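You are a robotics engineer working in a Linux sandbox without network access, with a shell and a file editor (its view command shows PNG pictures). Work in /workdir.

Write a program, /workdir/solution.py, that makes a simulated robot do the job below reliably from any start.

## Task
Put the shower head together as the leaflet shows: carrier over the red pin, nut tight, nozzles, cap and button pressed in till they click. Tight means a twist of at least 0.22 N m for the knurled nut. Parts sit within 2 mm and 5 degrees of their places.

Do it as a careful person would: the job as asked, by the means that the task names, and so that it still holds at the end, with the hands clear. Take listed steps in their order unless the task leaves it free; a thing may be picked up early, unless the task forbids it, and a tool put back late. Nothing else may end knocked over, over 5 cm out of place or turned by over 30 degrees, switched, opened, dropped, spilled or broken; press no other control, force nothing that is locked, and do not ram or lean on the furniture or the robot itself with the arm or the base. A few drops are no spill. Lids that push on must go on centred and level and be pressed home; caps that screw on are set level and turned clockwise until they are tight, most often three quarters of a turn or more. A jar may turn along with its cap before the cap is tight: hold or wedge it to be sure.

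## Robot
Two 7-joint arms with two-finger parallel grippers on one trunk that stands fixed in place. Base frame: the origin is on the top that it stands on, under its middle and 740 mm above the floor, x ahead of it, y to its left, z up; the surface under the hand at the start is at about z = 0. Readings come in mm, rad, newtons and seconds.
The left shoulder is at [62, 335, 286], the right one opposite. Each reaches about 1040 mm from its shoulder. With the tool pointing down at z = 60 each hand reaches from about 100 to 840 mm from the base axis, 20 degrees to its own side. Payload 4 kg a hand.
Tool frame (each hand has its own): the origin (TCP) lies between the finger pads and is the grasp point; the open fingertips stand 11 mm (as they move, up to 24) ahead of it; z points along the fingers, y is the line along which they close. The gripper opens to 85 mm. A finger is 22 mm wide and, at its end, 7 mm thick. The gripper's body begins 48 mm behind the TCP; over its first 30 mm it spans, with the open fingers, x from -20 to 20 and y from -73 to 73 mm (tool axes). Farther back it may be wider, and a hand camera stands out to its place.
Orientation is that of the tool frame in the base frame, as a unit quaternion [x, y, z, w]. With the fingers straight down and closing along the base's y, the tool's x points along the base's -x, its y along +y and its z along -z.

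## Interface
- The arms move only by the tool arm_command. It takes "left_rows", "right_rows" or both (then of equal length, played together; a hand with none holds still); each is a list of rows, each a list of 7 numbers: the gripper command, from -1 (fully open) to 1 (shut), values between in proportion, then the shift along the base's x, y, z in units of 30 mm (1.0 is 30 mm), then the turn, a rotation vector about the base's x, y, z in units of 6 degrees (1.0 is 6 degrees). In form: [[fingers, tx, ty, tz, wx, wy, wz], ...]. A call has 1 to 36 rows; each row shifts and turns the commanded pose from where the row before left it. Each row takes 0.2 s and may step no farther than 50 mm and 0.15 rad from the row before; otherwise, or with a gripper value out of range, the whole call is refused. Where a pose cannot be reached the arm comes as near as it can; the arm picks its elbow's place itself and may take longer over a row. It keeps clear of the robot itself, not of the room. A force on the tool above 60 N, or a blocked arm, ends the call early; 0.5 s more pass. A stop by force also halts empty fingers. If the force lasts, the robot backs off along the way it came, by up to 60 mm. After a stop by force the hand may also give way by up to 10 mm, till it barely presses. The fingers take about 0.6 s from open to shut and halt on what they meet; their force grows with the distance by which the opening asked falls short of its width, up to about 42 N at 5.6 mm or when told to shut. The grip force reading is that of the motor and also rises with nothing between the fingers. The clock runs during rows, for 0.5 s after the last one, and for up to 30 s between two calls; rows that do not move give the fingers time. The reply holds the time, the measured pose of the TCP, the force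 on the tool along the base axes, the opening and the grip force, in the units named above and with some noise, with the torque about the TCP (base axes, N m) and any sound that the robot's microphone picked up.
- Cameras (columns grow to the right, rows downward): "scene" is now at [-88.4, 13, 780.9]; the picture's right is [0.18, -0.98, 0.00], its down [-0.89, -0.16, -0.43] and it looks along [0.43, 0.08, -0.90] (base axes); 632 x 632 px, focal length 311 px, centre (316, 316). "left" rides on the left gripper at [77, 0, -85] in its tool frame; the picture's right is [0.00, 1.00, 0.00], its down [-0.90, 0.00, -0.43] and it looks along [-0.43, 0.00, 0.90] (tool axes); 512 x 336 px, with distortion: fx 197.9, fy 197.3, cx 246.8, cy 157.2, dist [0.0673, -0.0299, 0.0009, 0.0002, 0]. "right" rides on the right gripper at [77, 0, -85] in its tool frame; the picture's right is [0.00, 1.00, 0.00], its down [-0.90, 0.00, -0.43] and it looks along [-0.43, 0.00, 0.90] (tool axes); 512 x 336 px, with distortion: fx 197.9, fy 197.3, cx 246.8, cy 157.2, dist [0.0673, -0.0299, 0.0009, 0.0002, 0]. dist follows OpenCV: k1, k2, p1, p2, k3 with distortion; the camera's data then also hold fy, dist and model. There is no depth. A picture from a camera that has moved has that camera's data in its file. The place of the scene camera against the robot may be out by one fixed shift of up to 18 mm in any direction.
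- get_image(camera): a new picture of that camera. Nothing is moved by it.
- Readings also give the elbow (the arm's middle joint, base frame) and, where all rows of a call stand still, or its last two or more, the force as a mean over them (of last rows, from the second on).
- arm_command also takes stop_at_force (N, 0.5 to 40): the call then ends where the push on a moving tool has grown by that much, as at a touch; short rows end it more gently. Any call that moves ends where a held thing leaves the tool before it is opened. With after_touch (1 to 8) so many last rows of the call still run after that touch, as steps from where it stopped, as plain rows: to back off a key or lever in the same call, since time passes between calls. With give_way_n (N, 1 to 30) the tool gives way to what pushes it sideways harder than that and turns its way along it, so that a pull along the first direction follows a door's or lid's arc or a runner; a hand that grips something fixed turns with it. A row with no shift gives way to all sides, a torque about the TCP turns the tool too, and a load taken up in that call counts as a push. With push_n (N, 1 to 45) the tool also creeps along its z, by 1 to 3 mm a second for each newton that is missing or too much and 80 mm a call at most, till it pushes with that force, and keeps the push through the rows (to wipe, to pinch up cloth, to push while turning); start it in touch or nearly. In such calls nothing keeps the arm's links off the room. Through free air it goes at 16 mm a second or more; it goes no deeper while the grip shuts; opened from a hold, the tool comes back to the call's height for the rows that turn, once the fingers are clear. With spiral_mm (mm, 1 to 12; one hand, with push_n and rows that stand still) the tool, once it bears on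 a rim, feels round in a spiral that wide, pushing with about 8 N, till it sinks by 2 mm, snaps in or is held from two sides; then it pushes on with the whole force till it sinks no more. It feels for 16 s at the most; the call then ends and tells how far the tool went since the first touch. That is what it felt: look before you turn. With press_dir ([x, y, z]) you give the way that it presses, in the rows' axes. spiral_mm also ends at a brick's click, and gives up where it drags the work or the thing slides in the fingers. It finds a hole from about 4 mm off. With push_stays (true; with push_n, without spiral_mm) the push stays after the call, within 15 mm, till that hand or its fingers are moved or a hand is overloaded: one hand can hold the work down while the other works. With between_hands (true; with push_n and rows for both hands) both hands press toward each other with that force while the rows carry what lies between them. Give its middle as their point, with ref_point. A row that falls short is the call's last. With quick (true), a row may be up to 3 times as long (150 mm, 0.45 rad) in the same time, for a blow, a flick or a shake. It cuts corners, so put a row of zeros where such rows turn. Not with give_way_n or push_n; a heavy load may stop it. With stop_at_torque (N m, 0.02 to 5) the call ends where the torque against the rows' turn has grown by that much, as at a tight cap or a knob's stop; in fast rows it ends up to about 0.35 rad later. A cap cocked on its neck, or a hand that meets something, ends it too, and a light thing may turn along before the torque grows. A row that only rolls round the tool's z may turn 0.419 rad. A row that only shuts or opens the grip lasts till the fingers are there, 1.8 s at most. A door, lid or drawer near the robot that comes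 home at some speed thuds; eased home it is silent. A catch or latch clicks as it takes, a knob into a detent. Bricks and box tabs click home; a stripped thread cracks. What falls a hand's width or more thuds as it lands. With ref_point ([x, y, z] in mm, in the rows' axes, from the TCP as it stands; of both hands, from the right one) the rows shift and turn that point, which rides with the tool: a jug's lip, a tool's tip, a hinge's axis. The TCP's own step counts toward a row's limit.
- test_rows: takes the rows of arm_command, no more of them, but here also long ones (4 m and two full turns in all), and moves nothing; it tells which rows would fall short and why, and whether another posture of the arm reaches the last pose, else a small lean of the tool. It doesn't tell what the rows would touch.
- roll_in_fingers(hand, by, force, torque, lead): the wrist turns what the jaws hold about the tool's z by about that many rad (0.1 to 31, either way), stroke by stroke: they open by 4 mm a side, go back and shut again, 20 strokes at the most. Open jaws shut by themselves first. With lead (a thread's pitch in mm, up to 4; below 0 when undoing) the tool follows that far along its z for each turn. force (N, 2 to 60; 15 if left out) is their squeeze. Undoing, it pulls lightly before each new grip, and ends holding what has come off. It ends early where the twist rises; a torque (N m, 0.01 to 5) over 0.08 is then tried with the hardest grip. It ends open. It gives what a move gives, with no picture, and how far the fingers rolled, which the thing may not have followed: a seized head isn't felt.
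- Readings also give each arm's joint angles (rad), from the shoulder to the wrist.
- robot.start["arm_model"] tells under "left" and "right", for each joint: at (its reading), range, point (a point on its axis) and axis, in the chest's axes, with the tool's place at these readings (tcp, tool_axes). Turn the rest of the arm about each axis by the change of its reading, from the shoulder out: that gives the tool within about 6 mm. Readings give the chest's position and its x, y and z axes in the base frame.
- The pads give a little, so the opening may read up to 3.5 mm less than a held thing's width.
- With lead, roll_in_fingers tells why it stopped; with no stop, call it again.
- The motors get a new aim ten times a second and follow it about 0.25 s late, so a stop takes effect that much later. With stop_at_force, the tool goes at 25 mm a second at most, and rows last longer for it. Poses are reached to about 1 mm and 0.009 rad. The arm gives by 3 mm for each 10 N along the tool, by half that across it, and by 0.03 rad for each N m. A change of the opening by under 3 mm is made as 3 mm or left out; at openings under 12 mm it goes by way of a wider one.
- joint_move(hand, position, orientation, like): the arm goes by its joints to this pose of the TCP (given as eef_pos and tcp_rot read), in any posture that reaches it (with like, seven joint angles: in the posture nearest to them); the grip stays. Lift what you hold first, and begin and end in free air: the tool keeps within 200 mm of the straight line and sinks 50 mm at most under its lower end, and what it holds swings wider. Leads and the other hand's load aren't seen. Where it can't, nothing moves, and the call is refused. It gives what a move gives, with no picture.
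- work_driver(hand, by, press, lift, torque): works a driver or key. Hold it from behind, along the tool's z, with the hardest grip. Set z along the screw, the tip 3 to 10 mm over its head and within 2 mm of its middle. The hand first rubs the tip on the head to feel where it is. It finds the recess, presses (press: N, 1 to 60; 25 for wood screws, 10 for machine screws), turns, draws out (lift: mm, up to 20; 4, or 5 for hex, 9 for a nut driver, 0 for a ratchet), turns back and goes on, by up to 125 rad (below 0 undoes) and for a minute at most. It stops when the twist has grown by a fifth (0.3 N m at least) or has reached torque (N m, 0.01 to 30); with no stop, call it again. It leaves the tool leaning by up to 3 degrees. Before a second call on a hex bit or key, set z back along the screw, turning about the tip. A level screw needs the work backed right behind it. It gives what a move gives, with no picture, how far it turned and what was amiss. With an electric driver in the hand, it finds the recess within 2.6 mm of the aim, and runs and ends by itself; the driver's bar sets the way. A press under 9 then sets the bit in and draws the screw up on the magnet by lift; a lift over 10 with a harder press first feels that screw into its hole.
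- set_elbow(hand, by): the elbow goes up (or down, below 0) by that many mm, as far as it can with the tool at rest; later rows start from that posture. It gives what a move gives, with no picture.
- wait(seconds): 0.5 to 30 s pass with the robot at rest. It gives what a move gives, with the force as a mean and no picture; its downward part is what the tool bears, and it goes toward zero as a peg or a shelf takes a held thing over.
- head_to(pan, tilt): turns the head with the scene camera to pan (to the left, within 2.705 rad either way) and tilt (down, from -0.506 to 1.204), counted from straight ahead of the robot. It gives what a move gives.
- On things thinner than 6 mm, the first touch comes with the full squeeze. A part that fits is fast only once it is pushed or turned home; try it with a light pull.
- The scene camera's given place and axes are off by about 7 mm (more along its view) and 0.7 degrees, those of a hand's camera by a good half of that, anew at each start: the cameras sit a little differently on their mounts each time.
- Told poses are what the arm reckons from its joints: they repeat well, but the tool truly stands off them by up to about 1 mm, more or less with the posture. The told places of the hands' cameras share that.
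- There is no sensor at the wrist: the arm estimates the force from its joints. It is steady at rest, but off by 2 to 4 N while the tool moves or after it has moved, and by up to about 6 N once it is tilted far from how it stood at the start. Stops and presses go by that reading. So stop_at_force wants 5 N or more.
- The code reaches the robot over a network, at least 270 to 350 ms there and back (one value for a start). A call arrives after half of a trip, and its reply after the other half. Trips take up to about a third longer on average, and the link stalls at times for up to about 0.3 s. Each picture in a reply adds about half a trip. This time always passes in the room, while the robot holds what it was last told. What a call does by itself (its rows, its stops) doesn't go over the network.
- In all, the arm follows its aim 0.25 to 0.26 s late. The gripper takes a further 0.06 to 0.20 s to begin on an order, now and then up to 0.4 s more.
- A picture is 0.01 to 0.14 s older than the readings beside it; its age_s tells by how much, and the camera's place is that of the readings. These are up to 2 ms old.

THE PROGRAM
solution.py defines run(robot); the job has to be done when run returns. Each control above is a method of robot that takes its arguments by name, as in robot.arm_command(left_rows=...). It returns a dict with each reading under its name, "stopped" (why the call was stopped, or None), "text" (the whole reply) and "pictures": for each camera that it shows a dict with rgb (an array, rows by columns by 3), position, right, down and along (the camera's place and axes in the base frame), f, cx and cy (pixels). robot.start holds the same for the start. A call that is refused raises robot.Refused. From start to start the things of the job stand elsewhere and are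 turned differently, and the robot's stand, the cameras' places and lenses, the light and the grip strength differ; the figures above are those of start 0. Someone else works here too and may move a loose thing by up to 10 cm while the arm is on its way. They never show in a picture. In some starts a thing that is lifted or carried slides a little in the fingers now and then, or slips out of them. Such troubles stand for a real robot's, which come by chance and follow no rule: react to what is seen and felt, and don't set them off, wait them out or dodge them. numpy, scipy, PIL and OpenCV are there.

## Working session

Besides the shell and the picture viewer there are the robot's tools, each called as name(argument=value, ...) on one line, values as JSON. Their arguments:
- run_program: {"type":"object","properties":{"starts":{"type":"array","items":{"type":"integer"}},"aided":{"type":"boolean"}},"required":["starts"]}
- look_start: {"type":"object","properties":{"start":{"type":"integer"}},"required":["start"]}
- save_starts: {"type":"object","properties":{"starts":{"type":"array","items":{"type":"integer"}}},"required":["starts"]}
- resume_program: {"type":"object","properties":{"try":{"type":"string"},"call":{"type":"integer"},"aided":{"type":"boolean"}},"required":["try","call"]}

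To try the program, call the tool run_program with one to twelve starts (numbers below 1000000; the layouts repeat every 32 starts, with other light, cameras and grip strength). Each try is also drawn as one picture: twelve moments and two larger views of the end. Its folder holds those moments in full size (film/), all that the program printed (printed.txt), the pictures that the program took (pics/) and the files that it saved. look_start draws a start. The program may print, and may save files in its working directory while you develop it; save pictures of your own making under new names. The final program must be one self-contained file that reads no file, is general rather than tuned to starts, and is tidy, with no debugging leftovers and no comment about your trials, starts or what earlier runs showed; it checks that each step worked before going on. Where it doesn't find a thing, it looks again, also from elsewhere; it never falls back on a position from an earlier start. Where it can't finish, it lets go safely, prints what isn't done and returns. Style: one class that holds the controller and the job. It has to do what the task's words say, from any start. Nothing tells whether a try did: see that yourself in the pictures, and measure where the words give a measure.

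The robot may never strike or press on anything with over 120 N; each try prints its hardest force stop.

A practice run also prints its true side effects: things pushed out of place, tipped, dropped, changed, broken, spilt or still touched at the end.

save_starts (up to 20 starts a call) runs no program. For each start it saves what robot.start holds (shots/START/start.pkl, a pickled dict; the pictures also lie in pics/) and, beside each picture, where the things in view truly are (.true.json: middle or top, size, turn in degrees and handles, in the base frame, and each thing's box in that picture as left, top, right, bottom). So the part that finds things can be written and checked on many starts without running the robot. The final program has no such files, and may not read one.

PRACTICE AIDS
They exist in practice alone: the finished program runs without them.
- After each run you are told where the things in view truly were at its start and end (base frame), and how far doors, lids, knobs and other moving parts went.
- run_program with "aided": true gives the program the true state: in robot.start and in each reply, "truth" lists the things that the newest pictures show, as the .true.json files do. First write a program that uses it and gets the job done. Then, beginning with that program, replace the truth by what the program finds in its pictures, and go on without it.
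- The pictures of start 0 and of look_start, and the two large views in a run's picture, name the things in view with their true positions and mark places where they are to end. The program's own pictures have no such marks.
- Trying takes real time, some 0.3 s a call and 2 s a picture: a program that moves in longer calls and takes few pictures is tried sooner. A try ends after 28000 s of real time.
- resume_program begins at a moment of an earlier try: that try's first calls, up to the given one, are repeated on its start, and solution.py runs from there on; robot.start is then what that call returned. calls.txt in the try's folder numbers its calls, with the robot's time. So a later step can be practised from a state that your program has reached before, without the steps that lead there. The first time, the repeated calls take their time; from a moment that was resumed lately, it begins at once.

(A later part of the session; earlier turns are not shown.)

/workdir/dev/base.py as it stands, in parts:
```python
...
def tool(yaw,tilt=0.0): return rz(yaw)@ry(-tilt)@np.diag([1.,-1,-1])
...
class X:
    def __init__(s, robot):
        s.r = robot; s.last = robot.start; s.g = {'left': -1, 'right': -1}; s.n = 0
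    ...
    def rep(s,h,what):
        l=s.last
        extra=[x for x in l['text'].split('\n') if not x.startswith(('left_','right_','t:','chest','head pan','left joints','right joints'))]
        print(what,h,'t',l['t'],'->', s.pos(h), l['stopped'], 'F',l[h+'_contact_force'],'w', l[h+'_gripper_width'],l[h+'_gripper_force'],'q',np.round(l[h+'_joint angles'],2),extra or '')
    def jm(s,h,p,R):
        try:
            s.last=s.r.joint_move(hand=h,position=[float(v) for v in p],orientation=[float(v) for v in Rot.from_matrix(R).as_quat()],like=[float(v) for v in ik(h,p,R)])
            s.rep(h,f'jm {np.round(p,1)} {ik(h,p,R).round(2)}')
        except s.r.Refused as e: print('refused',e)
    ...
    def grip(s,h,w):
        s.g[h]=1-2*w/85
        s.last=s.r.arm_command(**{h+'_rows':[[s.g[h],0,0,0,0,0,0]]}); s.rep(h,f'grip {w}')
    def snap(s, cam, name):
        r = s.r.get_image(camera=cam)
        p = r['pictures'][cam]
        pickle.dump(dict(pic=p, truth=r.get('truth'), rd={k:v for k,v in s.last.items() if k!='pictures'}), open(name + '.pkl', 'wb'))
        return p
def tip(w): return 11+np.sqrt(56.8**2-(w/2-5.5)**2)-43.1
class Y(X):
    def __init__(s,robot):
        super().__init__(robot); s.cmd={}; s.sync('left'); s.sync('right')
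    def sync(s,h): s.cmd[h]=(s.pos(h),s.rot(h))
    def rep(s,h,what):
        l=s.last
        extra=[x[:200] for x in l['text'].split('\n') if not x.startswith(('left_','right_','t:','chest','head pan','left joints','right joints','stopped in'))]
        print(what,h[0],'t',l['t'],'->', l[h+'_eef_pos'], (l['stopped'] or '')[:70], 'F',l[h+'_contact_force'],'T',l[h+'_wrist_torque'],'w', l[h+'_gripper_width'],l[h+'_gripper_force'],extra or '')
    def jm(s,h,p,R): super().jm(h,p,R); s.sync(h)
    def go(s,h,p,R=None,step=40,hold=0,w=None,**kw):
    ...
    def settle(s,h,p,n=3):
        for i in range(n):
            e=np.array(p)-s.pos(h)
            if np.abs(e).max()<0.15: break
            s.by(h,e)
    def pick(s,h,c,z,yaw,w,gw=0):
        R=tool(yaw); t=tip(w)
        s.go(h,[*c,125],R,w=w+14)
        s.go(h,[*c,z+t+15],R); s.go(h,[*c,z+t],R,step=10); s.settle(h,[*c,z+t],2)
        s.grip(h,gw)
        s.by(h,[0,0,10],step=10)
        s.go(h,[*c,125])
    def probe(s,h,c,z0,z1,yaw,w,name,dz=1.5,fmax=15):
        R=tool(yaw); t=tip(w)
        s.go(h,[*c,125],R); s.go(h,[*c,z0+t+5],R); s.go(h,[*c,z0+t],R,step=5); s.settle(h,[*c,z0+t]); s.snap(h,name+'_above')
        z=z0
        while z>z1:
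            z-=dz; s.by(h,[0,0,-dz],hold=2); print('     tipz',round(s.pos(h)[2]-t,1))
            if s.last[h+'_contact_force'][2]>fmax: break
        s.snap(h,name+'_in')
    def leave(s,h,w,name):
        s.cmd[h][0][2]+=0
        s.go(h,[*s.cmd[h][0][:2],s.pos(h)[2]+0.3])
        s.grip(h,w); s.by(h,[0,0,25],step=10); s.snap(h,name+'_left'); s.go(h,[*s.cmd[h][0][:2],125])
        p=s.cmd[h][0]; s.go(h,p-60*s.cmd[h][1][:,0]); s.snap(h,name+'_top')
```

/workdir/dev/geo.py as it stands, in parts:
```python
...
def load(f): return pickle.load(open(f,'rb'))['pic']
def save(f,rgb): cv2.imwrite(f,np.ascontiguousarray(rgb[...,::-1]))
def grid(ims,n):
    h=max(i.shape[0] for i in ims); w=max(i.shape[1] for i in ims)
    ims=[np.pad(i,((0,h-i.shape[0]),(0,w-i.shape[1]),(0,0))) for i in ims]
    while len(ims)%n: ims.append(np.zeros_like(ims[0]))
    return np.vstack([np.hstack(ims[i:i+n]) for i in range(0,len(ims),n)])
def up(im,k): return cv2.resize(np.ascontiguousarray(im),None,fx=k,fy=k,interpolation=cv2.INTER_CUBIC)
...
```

```bash
cd /workdir; cat runs/005_start0/printed.txt | sed -e 's/ T \[[^]]*\]//' -e 's/ [lr] t [0-9.]* -> />/' | tr -s ' ' | awk '/tipz/{printf " %s\n",$0; next}{printf "\n%s",$0}' | grep -v '^$' | sed -n '3,66p' | cut -c1-130; python3 -c "
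import sys; sys.path.insert(0,'dev')
from geo import *
ims=[load(f'runs/005_start0/{n}.pkl')['rgb'][::-1,::-1][90:270,165:365] for n in 'filter_above filter_in filter_left lim_above lim_in lim_left lim_top ring_held'.split()]
save('v/a.png',grid([up(i,1.8) for i in ims],4))
"
```

```text
go [ 383.9 -268.9 125. ]>[383.9, -268.3, 125.1] F [0.5, 0.4, -0.3] w 36.4 0.2 
go [ 383.9 -268.9 51.4]>[383.7, -268.2, 50.9] F [0.2, 1.2, 1.6] w 36.4 0.1 
go [ 383.9 -268.9 36.4]>[383.8, -268.5, 36.0] F [0.5, 0.3, 1.5] w 36.4 0.1 
go [ 384. -269.3 36.9]>[383.9, -268.2, 36.4] F [0.6, 0.5, 1.5] w 36.4 0.0 
go [ 384. -270. 36.9]>[384.2, -269.1, 36.2] F [0.4, 0.7, 1.1] w 36.4 0.1 
grip 0>[384.1, -269.0, 36.4] F [0.4, 0.9, 1.4] w 22.0 41.9 
go [ 384. -270. 46.9]>[383.9, -268.9, 46.5] F [-0.1, 0.6, 0.7] w 22.0 41.7 
go [ 383.9 -268.9 125. ]>[383.9, -268.6, 124.9] F [0.0, 0.0, 0.9] w 22.0 42.2 
go [347.1 50.7 125. ]>[347.3, 51.6, 125.0] F [1.3, 0.3, 0.6] w 22.0 41.8 
go [347.1 50.7 70.4]>[347.1, 51.5, 70.8] F [0.6, -0.4, 0.5] w 22.0 41.9 
go [347.1 50.7 65.4]>[347.1, 51.4, 64.5] F [0.5, 0.7, 0.6] w 22.0 41.8 
go [347.2 50. 66.4]>[347.3, 50.5, 65.9] F [0.6, 1.0, 0.3] w 22.0 41.7 
go [347. 50.2 65.9]>[347.2, 50.6, 65.8] F [0.6, 1.4, 0.2] w 22.0 41.6 
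go [346.9 50.3 65.5]>[346.9, 51.6, 64.7] F [1.0, 1.5, 0.5] w 22.0 41.9 
go [346.9 50.3 63.5]>[347.0, 51.3, 63.8] F [0.7, 1.3, 0.2] w 22.0 41.5   tipz 39.4
go [346.9 50.3 61.5]>[347.0, 51.5, 61.8] F [1.3, 0.8, 0.5] w 22.0 41.4   tipz 37.4
go [346.9 50.3 59.5]>[347.7, 51.3, 60.9] F [1.8, -0.3, 3.2] w 22.0 41.7   tipz 36.5
go [346.9 50.3 57.5]>[347.5, 50.7, 57.4] F [3.3, 0.2, 1.1] w 22.0 41.6   tipz 33.0
go [346.9 50.3 55.5]>[347.7, 50.6, 56.0] F [3.4, -0.3, 1.4] w 22.0 41.8   tipz 31.6
go [346.9 50.3 53.5]>[347.7, 50.7, 53.2] F [4.8, 0.4, 1.4] w 22.0 42.0   tipz 28.8
go [346.9 50.3 51.5]>[347.8, 50.6, 52.3] F [3.8, -0.3, 2.6] w 22.0 41.4   tipz 27.9
go [346.9 50.3 49.5]>[347.8, 50.7, 52.2] F [3.4, -2.5, 6.6] w 22.0 41.8   tipz 27.8
go [346.9 50.3 47.5]>[347.9, 50.8, 52.2] F [2.3, -2.2, 10.3] w 22.0 41.4   tipz 27.8
go [346.9 50.3 52.5]>[347.8, 50.6, 52.3] F [3.7, 0.0, 0.6] w 22.0 41.4 
grip 26>[347.0, 50.6, 51.9] F [0.2, 0.0, 1.6] w 26.4 0.0 
go [346.9 50.3 77.5]>[347.4, 50.7, 77.3] F [0.4, 0.6, 0.3] w 26.4 0.0 
go [346.9 50.3 125. ]>[346.7, 50.9, 124.9] F [1.1, 1.0, 0.5] w 26.4 0.0 
go [286.9 50.3 125. ]>[286.9, 51.2, 124.7] F [1.4, -0.2, 0.5] w 26.4 0.0 
go [ 269.7 -101.8 125. ]>[269.4, -101.1, 125.1] F [0.0, 0.5, 0.4] w 29.2 0.0 
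go [ 269.7 -101.8 48.7]>[269.7, -101.3, 48.1] F [0.4, -0.5, 0.7] w 29.2 0.0 
go [ 269.7 -101.8 33.7]>[269.9, -101.1, 33.8] F [0.3, -0.3, 1.3] w 29.2 0.1 
go [ 269.5 -102.5 33.5]>[269.7, -101.3, 33.4] F [0.0, -0.6, 1.3] w 29.2 0.1 
go [ 269.5 -103. 33.8]>[269.7, -102.4, 33.5] F [0.5, -0.5, 1.1] w 29.2 0.0 
grip 0>[269.8, -102.3, 33.8] F [0.6, -0.5, 1.3] w 14.4 41.8 
go [ 269.5 -103. 43.8]>[269.5, -102.5, 43.2] F [0.1, -0.1, 0.8] w 14.4 41.8 
go [ 269.7 -101.8 125. ]>[269.8, -101.6, 124.9] F [0.9, 0.6, 0.4] w 14.4 41.8 
go [347.1 50.7 125. ]>[347.3, 50.3, 125.7] F [0.3, -0.1, 0.7] w 14.4 42.3 
go [347.1 50.7 77.7]>[348.0, 52.1, 77.8] F [0.6, -0.6, 0.7] w 14.4 41.6 
go [347.1 50.7 72.7]>[347.2, 52.0, 72.3] F [1.0, -0.4, 0.6] w 14.4 41.9 
go [347.1 49.4 73. ]>[347.8, 51.0, 72.6] F [1.4, -0.6, 0.3] w 14.4 42.3 
go [346.4 49.1 73.1]>[346.9, 50.7, 73.5] F [1.6, -0.8, 0.6] w 14.4 42.1 
go [346.6 49.1 72.3]>[346.8, 50.9, 72.5] F [1.3, -0.6, 0.2] w 14.4 41.6 
go [346.6 49.1 70.3]>[346.7, 50.8, 70.6] F [1.2, -0.7, 0.5] w 14.4 41.8   tipz 45.9
go [346.6 49.1 68.3]>[347.2, 49.8, 68.6] F [0.8, 0.3, 1.0] w 14.4 41.6   tipz 43.9
go [346.6 49.1 66.3]>[347.0, 49.9, 66.6] F [0.5, 0.0, 0.8] w 14.4 41.8   tipz 41.9
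go [346.6 49.1 64.3]>[346.9, 49.7, 64.7] F [1.1, 0.3, 1.3] w 14.4 41.7   tipz 40.0
go [346.6 49.1 62.3]>[347.4, 50.8, 64.3] F [1.1, -0.6, 4.6] w 14.4 42.1   tipz 39.6
go [346.6 49.1 60.3]>[347.5, 50.8, 64.1] F [0.6, -0.2, 8.3] w 14.4 41.6   tipz 39.4
go [346.6 49.1 64.4]>[347.0, 50.1, 64.5] F [1.6, -0.2, 1.3] w 14.4 42.0 
grip 20>[347.0, 50.0, 64.4] F [1.3, -0.4, 0.9] w 20.0 0.0 
go [346.6 49.1 89.4]>[346.8, 49.9, 89.4] F [0.8, 0.1, -0.5] w 20.0 0.1 
go [346.6 49.1 125. ]>[346.9, 50.1, 124.7] F [0.5, -0.6, 1.3] w 20.0 0.2 
go [286.6 49.1 125. ]>[286.7, 50.5, 125.4] F [0.4, -0.1, 0.2] w 20.0 0.0 
go [ 300. -300. 200.]>[299.2, -299.6, 199.4] F [1.3, -0.7, 1.0] w 20.0 0.0 
jm [440 237 200] [0.24 0.32 0. 1.85 0. 0.98 0.06]>[440.1, 237.0, 199.6] F [0.7, 1.1, 1.2] w 85.2 0.1 
go [449. 298.2 125. ]>[448.6, 298.8, 125.1] F [-1.2, -1.0, 0.8] w 20.0 0.1 
go [449. 298.2 54.1]>[448.6, 298.2, 54.3] F [0.6, -0.1, 1.1] w 20.0 0.0 
go [449. 298.2 39.1]>[448.4, 298.2, 39.5] F [1.2, 1.2, 2.2] w 20.0 0.1 
go [449.5 298.2 38.8]>[449.5, 298.4, 38.7] F [-0.2, -0.1, 2.2] w 20.0 0.0 
go [449. 298. 39.2]>[449.4, 298.4, 39.7] F [-1.0, -0.1, -0.2] w 20.0 0.0 
grip 0>[449.5, 298.5, 39.7] F [-0.2, 0.6, -0.6] w 0.0 33.1 
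go [449. 298. 49.2]>[448.5, 298.3, 49.9] F [0.4, -0.4, -1.7] w 0.0 32.9 
go [449. 298.2 125. ]>[449.1, 297.9, 125.7] F [0.5, 0.8, -1.7] w 0.0 32.9 
go [323.3 110.7 125. ]>[323.3, 110.7, 125.5] F [1.9, 2.8, 0.9] w 0.0 32.6 
```

View /workdir/v/a.png

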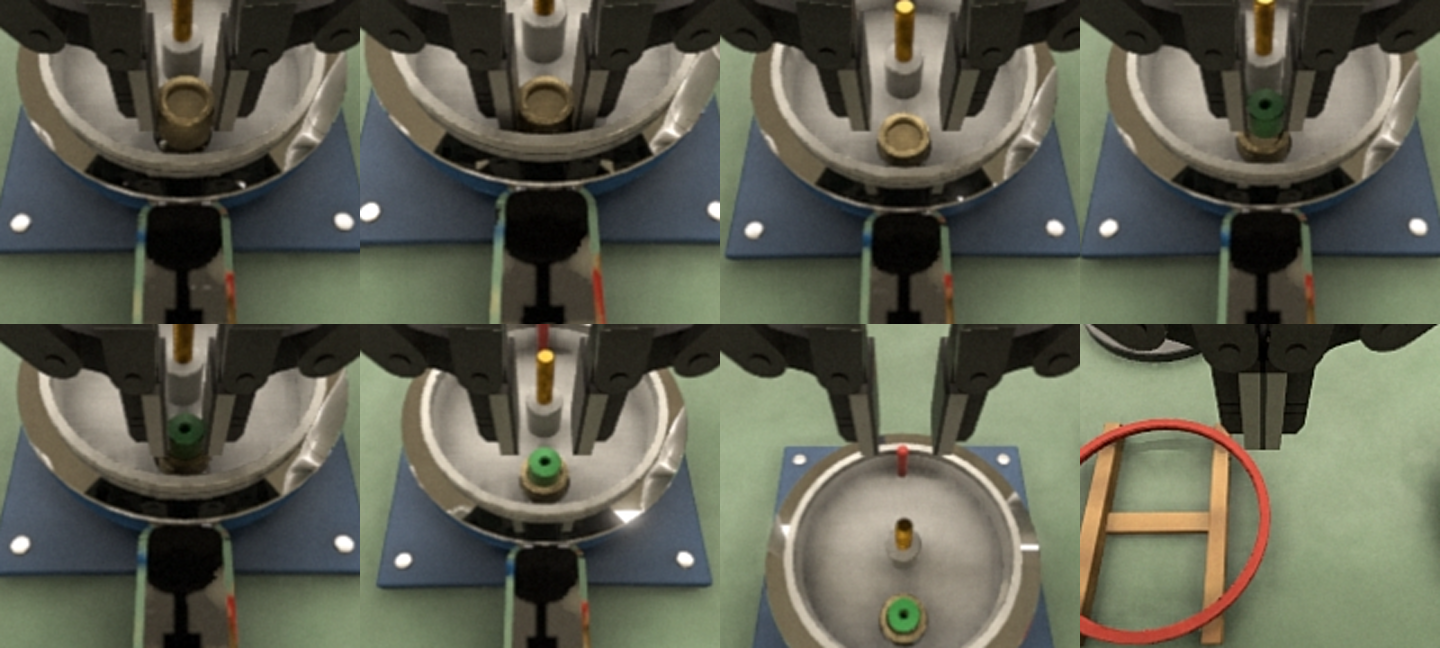

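```bash
cd /workdir; grep joint_move runs/005_start0/calls.txt; cat > dev/show.sh <<'EOF'
cat $1/printed.txt | sed -e 's/ T \[[^]]*\]//' -e 's/ [lr] t [0-9.]* -> />/' | tr -s ' ' | awk '/tipz/{printf " %s\n",$0; next}{printf "\n%s",$0}' | grep -v '^$'
EOF
python3 - <<'EOF'
s=open('/workdir/dev/base.py').read()
s=s.replace("        s.last=s.r.arm_command(**{h+'_rows':[[s.g[h],0,0,0,0,0,0]]}); s.rep(h,f'grip {w}')","        s.last=s.r.arm_command(**{h+'_rows':[[s.g[h],0,0,0,0,0,0]]}); s.rep(h,f'!grip {w}')")
s=s.replace("        print(what,h[0],'t'","        if what[0]=='!' or extra or l['stopped'] or s.verbose: print(what,h[0],'t'")
s=s.replace("super().__init__(robot); s.cmd={}","super().__init__(robot); s.verbose=False; s.cmd={}")
s=s.replace("        z=z0\n","        z=z0; s.verbose=True; print(name)\n").replace("        s.snap(h,name+'_in')","        s.snap(h,name+'_in'); s.verbose=False")
open('/workdir/dev/base.py','w').write(s)
EOF
cat dev/base.py > solution.py; cat >> solution.py <<'EOF'
def run(robot):
    x = Y(robot)
    h='left'; B=np.array([314.7,49.8])
    d=np.array([np.cos(np.radians(82)),np.sin(np.radians(82))])
    x.pick(h,np.array([440.4,237.3])+61.5*d,12.5,np.radians(-8),6)
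    x.snap(h,'ring_held'); x.snap('scene','ring_sc')
    x.probe(h,B+61.5*d,51,35,np.radians(-8),6,'ring',dz=1.5,fmax=6); x.leave(h,13,'ring')
    x.go(h,[*B,130]); x.snap(h,'ring_c')
    x.go(h,[*(B+[50,0]),110],tool(0,-0.45)); x.snap(h,'ring_side')
    x.go(h,[400,200,150],tool(0))
    x.go(h,[400,400,250],tool(0))
EOF
```

```text
1 8.0 s joint_move
2 14.4 s joint_move
65 96.5 s joint_move
```

resume_program(try="005_start0", call=65, aided=true)

```text
start 0: the program ran to its end; ended at 140 s after 37 calls; force stops 0; side effects: none; picture: runs/006_start0/film.png
truly, at the start (base frame, mm): water filter middle [384.0, -270.0, 10.0], turned -49.0 degrees; flow limiter middle [270.0, -103.0, 7.0], turned 26.0 degrees; sealing ring middle [440.0, 237.0, 15.0], turned -98.0 degrees; nozzle carrier middle [249.0, 245.0, 11.0], turned -66.0 degrees; spray face middle [470.0, 471.0, 14.0], turned 128.0 degrees; rain nozzle middle [243.0, -210.0, 9.0], turned -140.0 degrees; jet nozzle middle [319.0, -226.0, 9.0], turned -35.0 degrees; rain nozzle middle [173.0, -164.0, 9.0], turned -17.0 degrees; jet nozzle middle [440.0, -53.0, 9.0], turned 141.0 degrees; rain nozzle middle [144.0, -272.0, 9.0], turned -161.0 degrees; jet nozzle middle [263.0, -314.0, 9.0], turned -26.0 degrees; knurled nut middle [323.0, -137.0, 6.0], turned -74.0 degrees; trim cap middle [499.0, -74.0, 7.0], turned 164.0 degrees; mode button middle [149.0, 92.0, 8.0], turned 76.0 degrees; leaflet middle [674.0, -58.0, 133.0], turned -82.0 degrees; ring rest middle [440.0, 237.0, 6.0], turned -98.0 degrees
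truly, at the end (base frame, mm): water filter middle [348.0, 50.0, 26.0], turned -52.0 degrees; flow limiter middle [348.0, 50.0, 38.0], turned 27.0 degrees; sealing ring middle [315.0, 50.0, 43.0], turned -97.0 degrees; nozzle carrier middle [249.0, 245.0, 11.0], turned -66.0 degrees; spray face middle [470.0, 471.0, 14.0], turned 128.0 degrees; rain nozzle middle [243.0, -210.0, 9.0], turned -140.0 degrees; jet nozzle middle [319.0, -226.0, 9.0], turned -35.0 degrees; rain nozzle middle [173.0, -164.0, 9.0], turned -17.0 degrees; jet nozzle middle [440.0, -53.0, 9.0], turned 141.0 degrees; rain nozzle middle [144.0, -272.0, 9.0], turned -161.0 degrees; jet nozzle middle [263.0, -314.0, 9.0], turned -26.0 degrees; knurled nut middle [323.0, -137.0, 6.0], turned -74.0 degrees; trim cap middle [499.0, -74.0, 7.0], turned 164.0 degrees; mode button middle [149.0, 92.0, 8.0], turned 76.0 degrees; ring rest middle [440.0, 238.0, 6.0], turned -98.0 degrees
!grip 0 l t 104.4 -> [449.2, 298.4, 37.6]  F [-0.7, -0.4, -0.5] T [0.15, 0.04, 0.19] w 6.8 41.1 
ring
go [323.1 110.9  74.3] l t 116.8 -> [324.0, 110.8, 74.6]  F [1.3, -0.5, -0.2] T [0.2, 0.29, 0.14] w 6.8 41.4 
     tipz 50.0
go [323.1 110.9  72.8] l t 118.3 -> [324.0, 110.8, 73.7]  F [0.7, -1.4, 0.9] T [0.26, 0.19, 0.21] w 6.8 41.3 
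     tipz 49.1
go [323.1 110.9  71.3] l t 119.7 -> [323.8, 110.9, 71.3]  F [0.2, 0.0, 1.0] T [-0.03, 0.16, 0.19] w 6.8 41.7 
     tipz 46.7
go [323.1 110.9  69.8] l t 121.2 -> [324.1, 110.8, 70.5]  F [2.3, 1.1, -0.1] T [-0.16, 0.49, 0.11] w 6.8 41.2 
     tipz 45.9
go [323.1 110.9  68.3] l t 122.5 -> [324.1, 110.8, 70.4]  F [1.6, 1.8, 4.9] T [-0.16, 0.55, 0.12] w 6.8 41.0 
     tipz 45.8
go [323.1 110.9  66.8] l t 124.0 -> [324.2, 110.8, 70.4]  F [1.3, 2.3, 7.6] T [-0.18, 0.58, 0.09] w 6.8 41.1 
     tipz 45.8
!grip 13 l t 127.2 -> [324.1, 110.9, 71.4]  F [1.2, -0.5, -0.4] T [0.15, 0.38, 0.2] w 12.7 0.1
```

```bash
cd /workdir; tail -3 runs/006_start0/calls.txt; python3 -c "
import sys; sys.path.insert(0,'dev')
from geo import *
ims=[load(f'runs/006_start0/{n}.pkl')['rgb'][::-1,::-1][60:300,60:380] for n in 'ring_held ring_above ring_in ring_left ring_c ring_side'.split()]
save('v/a.png',grid([up(i,1.4) for i in ims],3))
"
cat dev/base.py > solution.py; cat >> solution.py <<'EOF'
def run(robot):
    x = Y(robot)
    x.jm('left',[150,650,330],tool(1.3))
    h='right'; B=np.array([313.43,50.61]); ya=np.radians(0.16)
    x.jm('right',[300,0,200],tool(1.0))
    def at(r,a): return B+r*np.array([np.cos(ya+np.radians(a)),np.sin(ya+np.radians(a))])
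    x.pick(h,[248.4,245.7],11,np.radians(24.24),19)
    x.snap(h,'car_held')
    x.probe(h,B,87,50,ya,19,'car',dz=3,fmax=8); x.leave(h,28,'car')
    for i,(c,w) in enumerate([([242.1,-209.1],22),([318.2,-225],18)]):
        a=30+60*i
        x.pick(h,c,8,np.radians(a),w)
        x.probe(h,at(40,a),66,45,np.radians(a),w,f'noz{i}',dz=1.5,fmax=30); x.leave(h,w+5,f'noz{i}')
EOF
```

```text
100 135.6 s get_image
101 138.1 s arm_command
102 140.1 s arm_command
```

View /workdir/v/a.png

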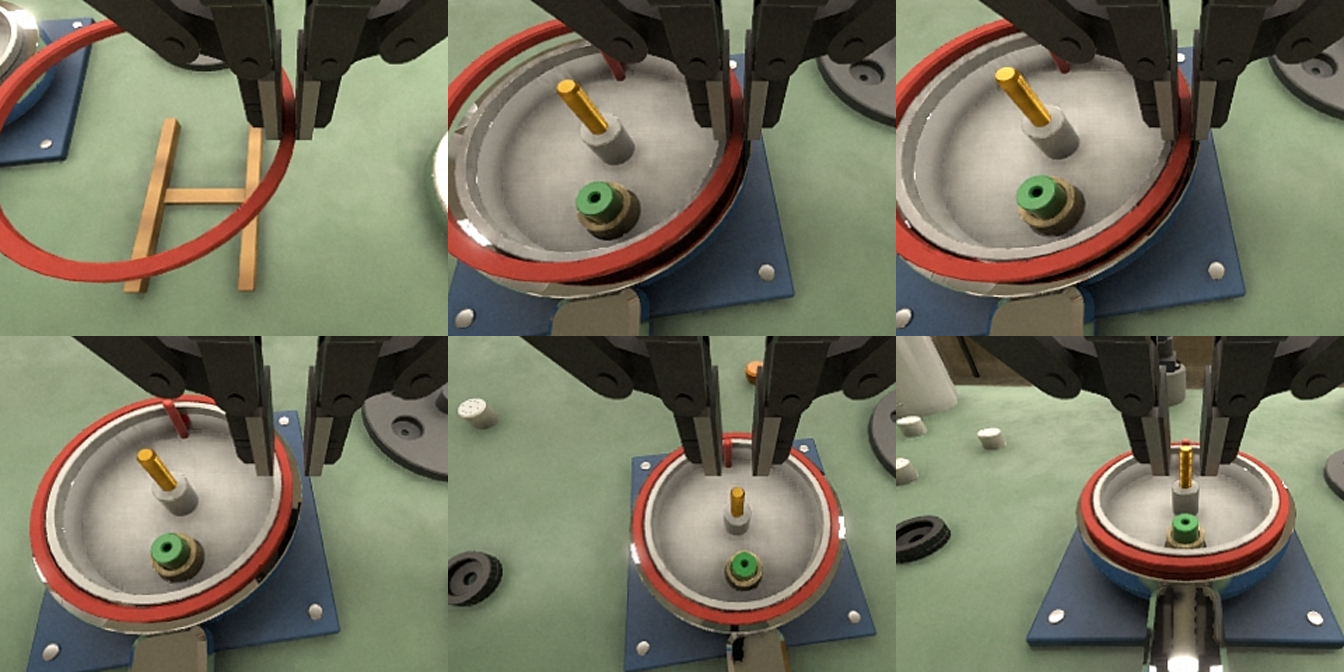

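resume_program(try="006_start0", call=102, aided=true)

```text
start 0: the program ran to its end; ended at 288 s after 110 calls; force stops 0; side effects: none; picture: runs/007_start0/film.png
truly, at the start (base frame, mm): water filter middle [384.0, -270.0, 10.0], turned -49.0 degrees; flow limiter middle [270.0, -103.0, 7.0], turned 26.0 degrees; sealing ring middle [440.0, 237.0, 15.0], turned -98.0 degrees; nozzle carrier middle [249.0, 245.0, 11.0], turned -66.0 degrees; spray face middle [470.0, 471.0, 14.0], turned 128.0 degrees; rain nozzle middle [243.0, -210.0, 9.0], turned -140.0 degrees; jet nozzle middle [319.0, -226.0, 9.0], turned -35.0 degrees; rain nozzle middle [173.0, -164.0, 9.0], turned -17.0 degrees; jet nozzle middle [440.0, -53.0, 9.0], turned 141.0 degrees; rain nozzle middle [144.0, -272.0, 9.0], turned -161.0 degrees; jet nozzle middle [263.0, -314.0, 9.0], turned -26.0 degrees; knurled nut middle [323.0, -137.0, 6.0], turned -74.0 degrees; trim cap middle [499.0, -74.0, 7.0], turned 164.0 degrees; mode button middle [149.0, 92.0, 8.0], turned 76.0 degrees; leaflet middle [674.0, -58.0, 133.0], turned -82.0 degrees; ring rest middle [440.0, 237.0, 6.0], turned -98.0 degrees
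truly, at the end (base frame, mm): sealing ring middle [315.0, 50.0, 43.0], turned -97.0 degrees; nozzle carrier middle [314.0, 50.0, 57.0], turned -90.0 degrees; spray face middle [470.0, 471.0, 14.0], turned 128.0 degrees; rain nozzle middle [242.0, -210.0, 9.0], turned -140.0 degrees; jet nozzle middle [315.0, 89.0, 59.0], turned -39.0 degrees; rain nozzle middle [173.0, -164.0, 9.0], turned -17.0 degrees; jet nozzle middle [440.0, -53.0, 9.0], turned 141.0 degrees; rain nozzle middle [144.0, -272.0, 9.0], turned -161.0 degrees; jet nozzle middle [263.0, -314.0, 9.0], turned -26.0 degrees; knurled nut middle [323.0, -137.0, 6.0], turned -74.0 degrees; trim cap middle [499.0, -74.0, 7.0], turned 164.0 degrees; mode button middle [149.0, 92.0, 8.0], turned 76.0 degrees; ring rest middle [440.0, 238.0, 6.0], turned -98.0 degrees; leaflet middle [674.0, -58.0, 133.0], turned -82.0 degrees
 -1.9, 7.5] T [0.07, 0.06, 0.15] w 0.0 32.5 
     tipz 54.4
go [348.4  71.5  74.5] r t 230.8 -> [348.0, 71.1, 78.7]  F [-0.6, -3.0, 11.4] T [0.04, 0.12, 0.16] w 0.0 32.2 
     tipz 54.3
go [348.4  71.5  73. ] r t 232.2 -> [348.0, 71.1, 78.7]  F [-1.0, -3.3, 13.4] T [0.0, 0.12, 0.15] w 0.0 32.6 
     tipz 54.3
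go [348.4  71.5  71.5] r t 233.7 -> [348.0, 71.2, 78.7]  F [-1.4, -4.4, 17.2] T [0.01, 0.14, 0.17] w 0.0 32.8 
     tipz 54.3
go [348.4  71.5  70. ] r t 235.1 -> [348.0, 71.2, 78.7]  F [-1.9, -5.0, 19.2] T [0.0, 0.13, 0.16] w 0.0 32.8 
     tipz 54.3
!grip 27 r t 237.9 -> [348.1, 71.3, 78.8]  F [0.2, 0.3, 1.5] T [0.03, 0.02, 0.13] w 26.8 0.0 
!grip 0 r t 250.8 -> [318.2, -225.2, 33.0]  F [0.3, 0.1, -0.1] T [0.02, 0.04, 0.1] w 17.6 41.4 
noz1
go [314.1  90.1  89.9] r t 262.9 -> [312.5, 90.7, 88.6]  F [-0.1, 0.3, 0.3] T [0.02, 0.1, -0.02] w 17.6 41.7 
     tipz 64.0
go [314.1  90.1  88.4] r t 264.5 -> [312.7, 90.8, 87.6]  F [-0.1, 0.6, 0.4] T [-0.01, 0.09, 0.0] w 17.6 42.1 
     tipz 63.0
go [314.1  90.1  86.9] r t 265.9 -> [312.8, 90.9, 87.6]  F [-0.5, -0.7, 4.2] T [0.03, 0.09, 0.01] w 17.6 41.7 
     tipz 63.0
go [314.1  90.1  85.4] r t 267.3 -> [312.8, 90.9, 87.6]  F [-0.4, -1.2, 6.3] T [0.02, 0.15, 0.0] w 17.6 42.0 
     tipz 63.0
go [314.1  90.1  83.9] r t 268.8 -> [312.8, 90.9, 87.6]  F [-0.9, -2.0, 10.1] T [-0.03, 0.15, 0.02] w 17.6 41.7 
     tipz 63.0
go [314.1  90.1  82.4] r t 270.2 -> [312.8, 90.9, 87.6]  F [-1.0, -2.6, 11.9] T [-0.02, 0.17, 0.02] w 17.6 41.7 
     tipz 63.0
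go [314.1  90.1  80.9] r t 271.6 -> [312.8, 91.0, 87.6]  F [-1.1, -3.6, 15.7] T [-0.02, 0.23, 0.03] w 17.6 41.9 
     tipz 63.0
go [314.1  90.1  79.4] r t 273.0 -> [312.9, 90.9, 87.6]  F [-1.5, -2.4, 16.9] T [0.0, 0.23, 0.03] w 17.6 41.7 
     tipz 63.0
go [314.1  90.1  77.9] r t 274.4 -> [312.9, 91.0, 87.6]  F [-1.8, -3.6, 20.9] T [0.0, 0.26, 0.02] w 17.6 42.4 
     tipz 63.0
go [314.1  90.1  76.4] r t 275.9 -> [313.0, 91.0, 87.5]  F [-1.7, -4.1, 23.0] T [0.0, 0.3, 0.03] w 17.6 41.4 
     tipz 62.9
go [314.1  90.1  74.9] r t 277.2 -> [313.0, 91.0, 87.5]  F [-2.2, -5.2, 26.8] T [-0.04, 0.29, 0.03] w 17.6 41.6 
     tipz 62.9
go [314.1  90.1  73.4] r t 278.6 -> [313.1, 91.1, 87.4]  F [-2.5, -6.0, 28.5] T [-0.02, 0.28, 0.04] w 17.6 42.0 
     tipz 62.8
go [314.1  90.1  71.9] r t 280.1 -> [313.1, 91.1, 87.4]  F [-2.7, -6.8, 30.7] T [-0.02, 0.28, 0.02] w 17.6 41.1 
     tipz 62.8
!grip 23 r t 282.7 -> [313.4, 90.3, 86.3]  F [-0.8, -0.1, 0.9] T [0.03, -0.05, 0.03] w 23.7 0.1
```

```bash
cd /workdir; sh dev/show.sh runs/007_start0 | cut -c1-140 | head -40; python3 -c "
import sys; sys.path.insert(0,'dev')
from geo import *
ims=[load(f'runs/007_start0/{n}.pkl')['rgb'][::-1,::-1][80:300,130:400] for n in 'car_above car_in car_top noz1_above noz1_in noz1_left'.split()]
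save('v/a.png',grid([up(i,1.6) for i in ims],3))
print(pickle.load(open('runs/007_start0/noz0_above.pkl','rb'))['rd']['text'])
"
```

```text
!grip 0>[248.7, 246.1, 36.4] F [1.1, 1.8, 1.2] w 20.0 41.5 
car
go [313.1 51.4 107.8]>[313.8, 50.9, 108.3] F [1.2, 0.2, 0.3] w 20.0 42.2   tipz 83.7
go [313.1 51.4 104.8]>[314.2, 50.8, 105.7] F [3.4, 0.3, -1.2] w 20.0 42.0   tipz 81.1
go [313.1 51.4 101.8]>[314.2, 50.3, 102.5] F [2.6, 0.2, 0.5] w 20.0 41.4   tipz 77.9
go [313.1 51.4 98.8]>[314.1, 50.2, 99.9] F [2.6, 0.8, 0.6] w 20.0 41.9   tipz 75.3
go [313.1 51.4 95.8]>[314.1, 50.0, 96.3] F [3.2, 0.9, 1.2] w 20.0 41.7   tipz 71.7
go [313.1 51.4 92.8]>[314.0, 50.1, 93.9] F [2.7, 0.7, 0.2] w 20.0 41.8   tipz 69.3
go [313.1 51.4 89.8]>[314.0, 50.3, 90.3] F [2.8, 0.6, 0.2] w 20.0 41.6   tipz 65.7
go [313.1 51.4 86.8]>[314.3, 50.2, 87.3] F [3.2, 0.8, 0.3] w 20.0 42.1   tipz 62.7
go [313.1 51.4 83.8]>[314.2, 50.2, 84.3] F [3.2, -0.1, 0.8] w 20.0 41.9   tipz 59.7
go [313.1 51.4 80.8]>[314.2, 50.3, 82.5] F [3.3, -0.3, 4.0] w 20.0 42.0   tipz 57.9
go [313.1 51.4 77.8]>[314.2, 50.6, 82.4] F [2.1, -0.6, 9.7] w 20.0 41.8   tipz 57.8
!grip 28>[313.3, 50.1, 83.9] F [0.1, 0.6, 0.4] w 27.9 0.0 
go [ 242.1 -209.1 47.4]>[243.3, -209.2, 57.8] F [-0.2, -0.6, 0.6] w 36.0 0.1 ['right hand out of reach, approached as far as the arm can: ro
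go [ 239.1 -210. 20.8]>[245.2, -208.3, 44.2] F [0.1, -0.5, 0.7] w 36.0 0.1 ['right hand out of reach, approached as far as the arm can: row 
go [ 236. -210.8 9. ]>[244.7, -208.4, 39.6] F [-0.6, 0.6, 1.4] w 36.0 0.1 ['right hand out of reach, approached as far as the arm can: row 1
!grip 0>[245.1, -208.1, 41.1] F [-0.9, 0.5, 4.0] w 0.0 31.8 
go [ 236. -210.8 19. ]>[244.7, -207.3, 50.5] stopped in row 1 (right hand): the held thing left the tool; the comma F [0.3, -0.2, 0.4] w 0.0
noz0
go [348.4 71.5 89.5]>[347.2, 71.5, 88.6] F [1.3, 0.0, 0.1] w 0.0 32.8   tipz 64.2
go [348.4 71.5 88. ]>[347.3, 71.4, 87.6] F [1.2, 0.1, 0.7] w 0.0 32.5   tipz 63.2
go [348.4 71.5 86.5]>[347.2, 71.5, 85.6] F [0.9, 1.0, 0.7] w 0.0 32.3   tipz 61.2
go [348.4 71.5 85. ]>[347.2, 71.4, 84.7] F [1.0, 0.5, 0.9] w 0.0 32.5   tipz 60.3
go [348.4 71.5 83.5]>[347.3, 71.6, 82.5] F [0.7, 0.6, 0.6] w 0.0 32.8   tipz 58.1
go [348.4 71.5 82. ]>[347.3, 71.6, 81.2] F [0.7, 0.2, 1.4] w 0.0 32.4   tipz 56.8
go [348.4 71.5 80.5]>[347.7, 70.7, 80.0] F [0.6, 0.3, 1.5] w 0.0 32.4   tipz 55.6
go [348.4 71.5 79. ]>[347.9, 70.9, 78.8] F [0.3, -0.3, 1.9] w 0.0 32.6   tipz 54.4
go [348.4 71.5 77.5]>[348.0, 71.0, 78.8] F [0.0, -1.2, 5.4] w 0.0 32.2   tipz 54.4
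go [348.4 71.5 76. ]>[348.0, 71.0, 78.8] F [-0.4, -1.9, 7.5] w 0.0 32.5   tipz 54.4
go [348.4 71.5 74.5]>[348.0, 71.1, 78.7] F [-0.6, -3.0, 11.4] w 0.0 32.2   tipz 54.3
go [348.4 71.5 73. ]>[348.0, 71.1, 78.7] F [-1.0, -3.3, 13.4] w 0.0 32.6   tipz 54.3
go [348.4 71.5 71.5]>[348.0, 71.2, 78.7] F [-1.4, -4.4, 17.2] w 0.0 32.8   tipz 54.3
go [348.4 71.5 70. ]>[348.0, 71.2, 78.7] F [-1.9, -5.0, 19.2] w 0.0 32.8   tipz 54.3
!grip 27>[348.1, 71.3, 78.8] F [0.2, 0.3, 1.5] w 26.8 0.0 
!grip 0>[318.2, -225.2, 33.0] F [0.3, 0.1, -0.1] w 17.6 41.4 
noz1
go [314.1 90.1 89.9]>[312.5, 90.7, 88.6] F [-0.1, 0.3, 0.3] w 17.6 41.7   tipz 64.0
go [314.1 90.1 88.4]>[312.7, 90.8, 87.6] F [-0.1, 0.6, 0.4] w 17.6 42.1   tipz 63.0
go [314.1 90.1 86.9]>[312.8, 90.9, 87.6] F [-0.5, -0.7, 4.2] w 17.6 41.7   tipz 63.0
t: 214.8
left_eef_pos: [150.5, 649.1, 329.5]
left_tcp_rot: [0.796, 0.605, -0.001, -0.001]
left_contact_force: [1.1, 0.1, -1.5]
left_wrist_torque: [-0.03, 0.09, 0.05]
left_gripper_width: 12.7
left_gripper_force: 0.1
left_joint angles: [-1.197, 0.056, 0.106, 1.73, -0.005, 1.358, 0.005]
left_elbow: [63.9, 355.0, 705.9]
right_eef_pos: [347.2, 71.6, 90.4]
right_tcp_rot: [0.966, 0.26, -0.002, 0.0]
right_contact_force: [0.6, -0.8, 0.5]
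right_wrist_torque: [0.13, 0.2, 0.13]
right_gripper_width: 0.0
right_gripper_force: 32.5
right_joint angles: [0.297, 1.182, -1.391, 1.613, 1.178, 1.388, -1.312]
right_elbow: [433.1, -227.1, 450.9]
right joints allow a turn about the tool's z of: [3.491, -4.363]
chest position: [-0.2, -0.1, 285.9]
chest axes: [[1.0, 0.0, 0.0], [0.0, 1.0, 0.0], [0.0, 0.0, 1.0]]
head pan, tilt: [0.182, 1.124]
```

View /workdir/v/a.png

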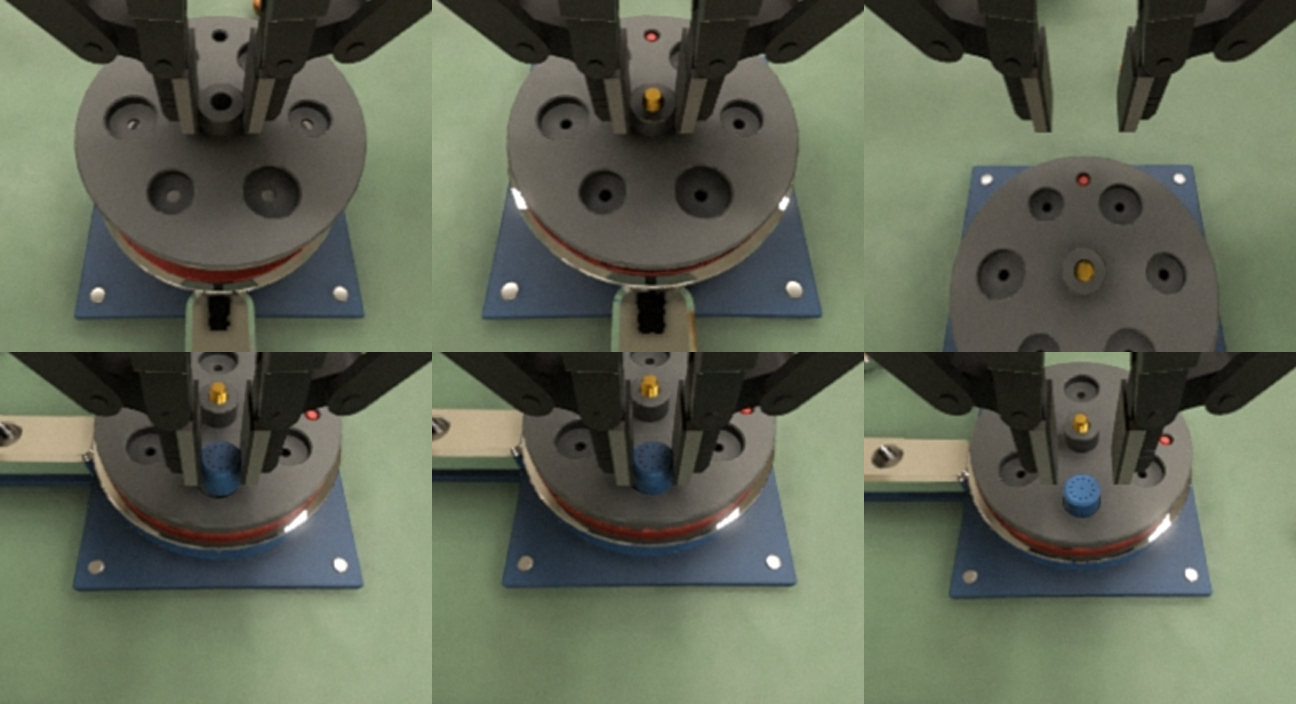

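```bash
cd /workdir; tail -1 runs/007_start0/calls.txt; cat >> dev/base.py <<'EOF'
    def spiral(s,h,f,mm=3):
        s.last=s.r.arm_command(**{h+'_rows':[[s.g[h],0,0,0,0,0,0]]*2},push_n=f,spiral_mm=mm); s.sync(h); s.rep(h,'!spiral')
    def push(s,h,f,n=8):
        s.last=s.r.arm_command(**{h+'_rows':[[s.g[h],0,0,0,0,0,0]]*n},push_n=f); s.sync(h); s.rep(h,'!push')
    def elbow(s,h):
        s.last=s.r.set_elbow(hand=h,by=200); s.rep(h,'!elbow'); print(s.last[h+'_joint angles'])
    def above(s,h,c,z0,yaw,w):
        R=tool(yaw); t=tip(w)
        s.go(h,[*c,125],R); s.go(h,[*c,z0+t+5],R); s.go(h,[*c,z0+t],R,step=5); s.settle(h,[*c,z0+t]); s.rep(h,f'!above {c.round(1)}')
EOF
cat dev/base.py > solution.py; cat >> solution.py <<'EOF'
def run(robot):
    x = Y(robot); x.g['right']=-0.5
    h='right'; B=np.array([313.6,50.3]); ya=np.radians(0.16)
    def at(r,a): return B+r*np.array([np.cos(ya+np.radians(a)),np.sin(ya+np.radians(a))])
    print(x.last[h+'_joint angles']); x.elbow(h)
    x.grip(h,0)
    x.probe(h,at(40,90),69,50,np.radians(90),0,'press',dz=2,fmax=30)
    x.go(h,[*at(40,90),125])
    for i,(c,w,a,off) in enumerate([([439.2,-52],18,-30,[1.5,0]),([172.2,-163],22,30,[0,0])][:1]):
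        x.pick(h,c,8,np.radians(a),w)
        x.elbow(h)
        x.above(h,at(40,a)+off,65,np.radians(a),w); x.spiral(h,25); x.snap(h,'sp'); x.leave(h,w+5,f'noz{i}')
EOF
```

```text
212 287.2 s get_image
```

resume_program(try="007_start0", call=212, aided=true)

```text
start 0: the program ran to its end; ended at 346 s after 45 calls; force stops 0; side effects: none; picture: runs/008_start0/film.png
truly, at the start (base frame, mm): water filter middle [384.0, -270.0, 10.0], turned -49.0 degrees; flow limiter middle [270.0, -103.0, 7.0], turned 26.0 degrees; sealing ring middle [440.0, 237.0, 15.0], turned -98.0 degrees; nozzle carrier middle [249.0, 245.0, 11.0], turned -66.0 degrees; spray face middle [470.0, 471.0, 14.0], turned 128.0 degrees; rain nozzle middle [243.0, -210.0, 9.0], turned -140.0 degrees; jet nozzle middle [319.0, -226.0, 9.0], turned -35.0 degrees; rain nozzle middle [173.0, -164.0, 9.0], turned -17.0 degrees; jet nozzle middle [440.0, -53.0, 9.0], turned 141.0 degrees; rain nozzle middle [144.0, -272.0, 9.0], turned -161.0 degrees; jet nozzle middle [263.0, -314.0, 9.0], turned -26.0 degrees; knurled nut middle [323.0, -137.0, 6.0], turned -74.0 degrees; trim cap middle [499.0, -74.0, 7.0], turned 164.0 degrees; mode button middle [149.0, 92.0, 8.0], turned 76.0 degrees; leaflet middle [674.0, -58.0, 133.0], turned -82.0 degrees; ring rest middle [440.0, 237.0, 6.0], turned -98.0 degrees
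truly, at the end (base frame, mm): water filter middle [348.0, 50.0, 26.0], turned -52.0 degrees; flow limiter middle [348.0, 50.0, 38.0], turned 27.0 degrees; sealing ring middle [315.0, 50.0, 43.0], turned -97.0 degrees; nozzle carrier middle [315.0, 49.0, 57.0], turned -92.0 degrees; spray face middle [470.0, 471.0, 14.0], turned 128.0 degrees; rain nozzle middle [242.0, -210.0, 9.0], turned -140.0 degrees; jet nozzle middle [316.0, 89.0, 58.0], turned -40.0 degrees; rain nozzle middle [173.0, -164.0, 9.0], turned -17.0 degrees; jet nozzle middle [349.0, 28.0, 58.0], turned 141.0 degrees; rain nozzle middle [144.0, -272.0, 9.0], turned -161.0 degrees; jet nozzle middle [263.0, -314.0, 9.0], turned -26.0 degrees; knurled nut middle [323.0, -137.0, 6.0], turned -74.0 degrees; trim cap middle [499.0, -74.0, 7.0], turned 164.0 degrees; mode button middle [149.0, 92.0, 8.0], turned 76.0 degrees; ring rest middle [440.0, 238.0, 6.0], turned -98.0 degrees; leaflet middle [674.0, -58.0, 133.0], turned -82.0 degrees
[0.222, 1.229, -1.623, 1.775, 1.225, 1.55, -0.431]
!elbow r t 290.3 -> [313.0, 30.3, 124.1]  F [0.0, 0.2, 0.1] T [0.03, 0.0, 0.01] w 23.7 0.1 
[0.524, 0.628, -0.653, 1.784, 0.476, 0.892, 0.182]
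!grip 0 r t 291.6 -> [313.0, 30.3, 124.1]  F [-0.2, 0.2, 0.1] T [0.04, -0.02, 0.01] w 0.0 34.0 
press
go [313.4  90.   91.4] r t 299.8 -> [313.6, 90.3, 91.6]  F [0.5, -1.2, 2.4] T [0.13, 0.02, 0.09] w 0.0 33.7 
     tipz 67.2
go [313.4  90.   89.4] r t 301.2 -> [313.9, 90.6, 91.1]  F [-0.1, -1.7, 5.2] T [0.18, -0.04, 0.07] w 0.0 31.8 
     tipz 66.7
go [313.4  90.   87.4] r t 302.6 -> [313.7, 90.6, 91.1]  F [0.4, -1.5, 7.2] T [0.21, -0.04, 0.09] w 0.0 31.6 
     tipz 66.7
go [313.4  90.   85.4] r t 304.1 -> [314.1, 90.7, 90.7]  F [0.0, -2.1, 11.2] T [0.14, 0.0, 0.08] w 0.0 32.0 
     tipz 66.3
go [313.4  90.   83.4] r t 305.4 -> [314.2, 91.1, 90.6]  F [-0.4, -3.2, 14.7] T [0.13, -0.01, 0.08] w 0.0 31.5 
     tipz 66.2
go [313.4  90.   81.4] r t 306.9 -> [314.0, 91.4, 89.7]  F [-0.6, -4.0, 17.2] T [0.06, 0.04, 0.1] w 0.0 31.8 ['heard: snap']
     tipz 65.3
go [313.4  90.   79.4] r t 308.3 -> [314.0, 91.4, 89.7]  F [-1.1, -5.2, 20.7] T [0.07, 0.03, 0.1] w 0.0 32.0 
     tipz 65.3
go [313.4  90.   77.4] r t 309.7 -> [314.0, 91.4, 89.7]  F [-1.9, -6.2, 24.4] T [0.02, 0.02, 0.1] w 0.0 31.5 
     tipz 65.3
go [313.4  90.   75.4] r t 311.1 -> [314.0, 91.5, 89.6]  F [-2.3, -7.5, 28.5] T [0.02, 0.05, 0.09] w 0.0 32.1 
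     tipz 65.2
go [313.4  90.   73.4] r t 312.5 -> [314.1, 91.5, 89.6]  F [-2.8, -8.3, 32.3] T [-0.08, 0.07, 0.09] w 0.0 31.6 
     tipz 65.2
!grip 0 r t 323.9 -> [438.7, -51.9, 32.5]  F [0.0, -0.5, 0.9] T [0.15, 0.09, 0.01] w 17.6 41.8 
!elbow r t 327.5 -> [439.3, -52.3, 125.1]  F [0.7, 0.6, 0.9] T [-0.14, 0.1, 0.03] w 17.6 41.6 ['right hand out of reach, approached as far as the arm can: row 1']
[0.586, 0.583, -0.061, 1.689, 0.04, 0.871, -1.185]
!above [349.8  30.4] r t 334.3 -> [350.0, 30.9, 89.2]  F [0.5, -0.5, 1.4] T [0.15, 0.12, 0.04] w 17.6 42.0 
!spiral r t 338.8 -> [348.1, 28.6, 80.7] stopped in row 2 (right hand): it sank and bears again, or is held fro F [0.6, -0.5, 0.6] T [0.19, 0.13, 0.11] w 17.6 41.8 ['the right tool went since the first touch: [-2.0, -2.5, -5.9]', 'heard: snap']
!grip 23 r t 341.5 -> [348.1, 28.6, 80.6]  F [0.6, -0.6, 0.0] T [0.16, 0.09, 0.11] w 23.7 0.1
```

```bash
cd /workdir; tail -1 runs/008_start0/calls.txt; cat dev/base.py > solution.py; cat >> solution.py <<'EOF'
def run(robot):
    x = Y(robot); x.g['right']=-0.5
    x.go('right',[330,-100,200]); x.jm('right',[150,-650,330],tool(-1.3))
    h='left'; B=np.array([315.0,49.5]); ya=np.radians(-2)
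    x.jm(h,[300,0,200],tool(-1.0))
    def at(r,a): return B+r*np.array([np.cos(ya+np.radians(a)),np.sin(ya+np.radians(a))])
    for i,(c,w,a) in enumerate([([242.3,-210],22,30),([173.3,-164],22,150),([144.3,-272],22,270),([263.3,-314],18,210)]):
        x.pick(h,c,8,-1.2,w)
        x.go(h,[300,0,135])
        yaw=np.radians((a+57+90)%180-90-57)
        x.above(h,at(40,a),65,yaw,w); x.snap(h,f'n{i}'); x.spiral(h,25); x.leave(h,w+5,f'noz{i}')
        x.go(h,[300,0,135]); x.elbow(h)
    x.go(h,[450,300,135],tool(0.5))
    x.pick(h,[470.1,471],21,np.radians(-22),35.4); x.snap(h,'face_held')
    x.go(h,[450,300,135])
    x.probe(h,B,92,50,ya,35.4,'face',dz=3,fmax=10); x.leave(h,45,'face')
    x.pick(h,[323.2,-137],3,-1,36)
    x.probe(h,B,80,60,-1,36,'nut',dz=1.5,fmax=6)
EOF
```

```text
257 346.0 s get_image
```

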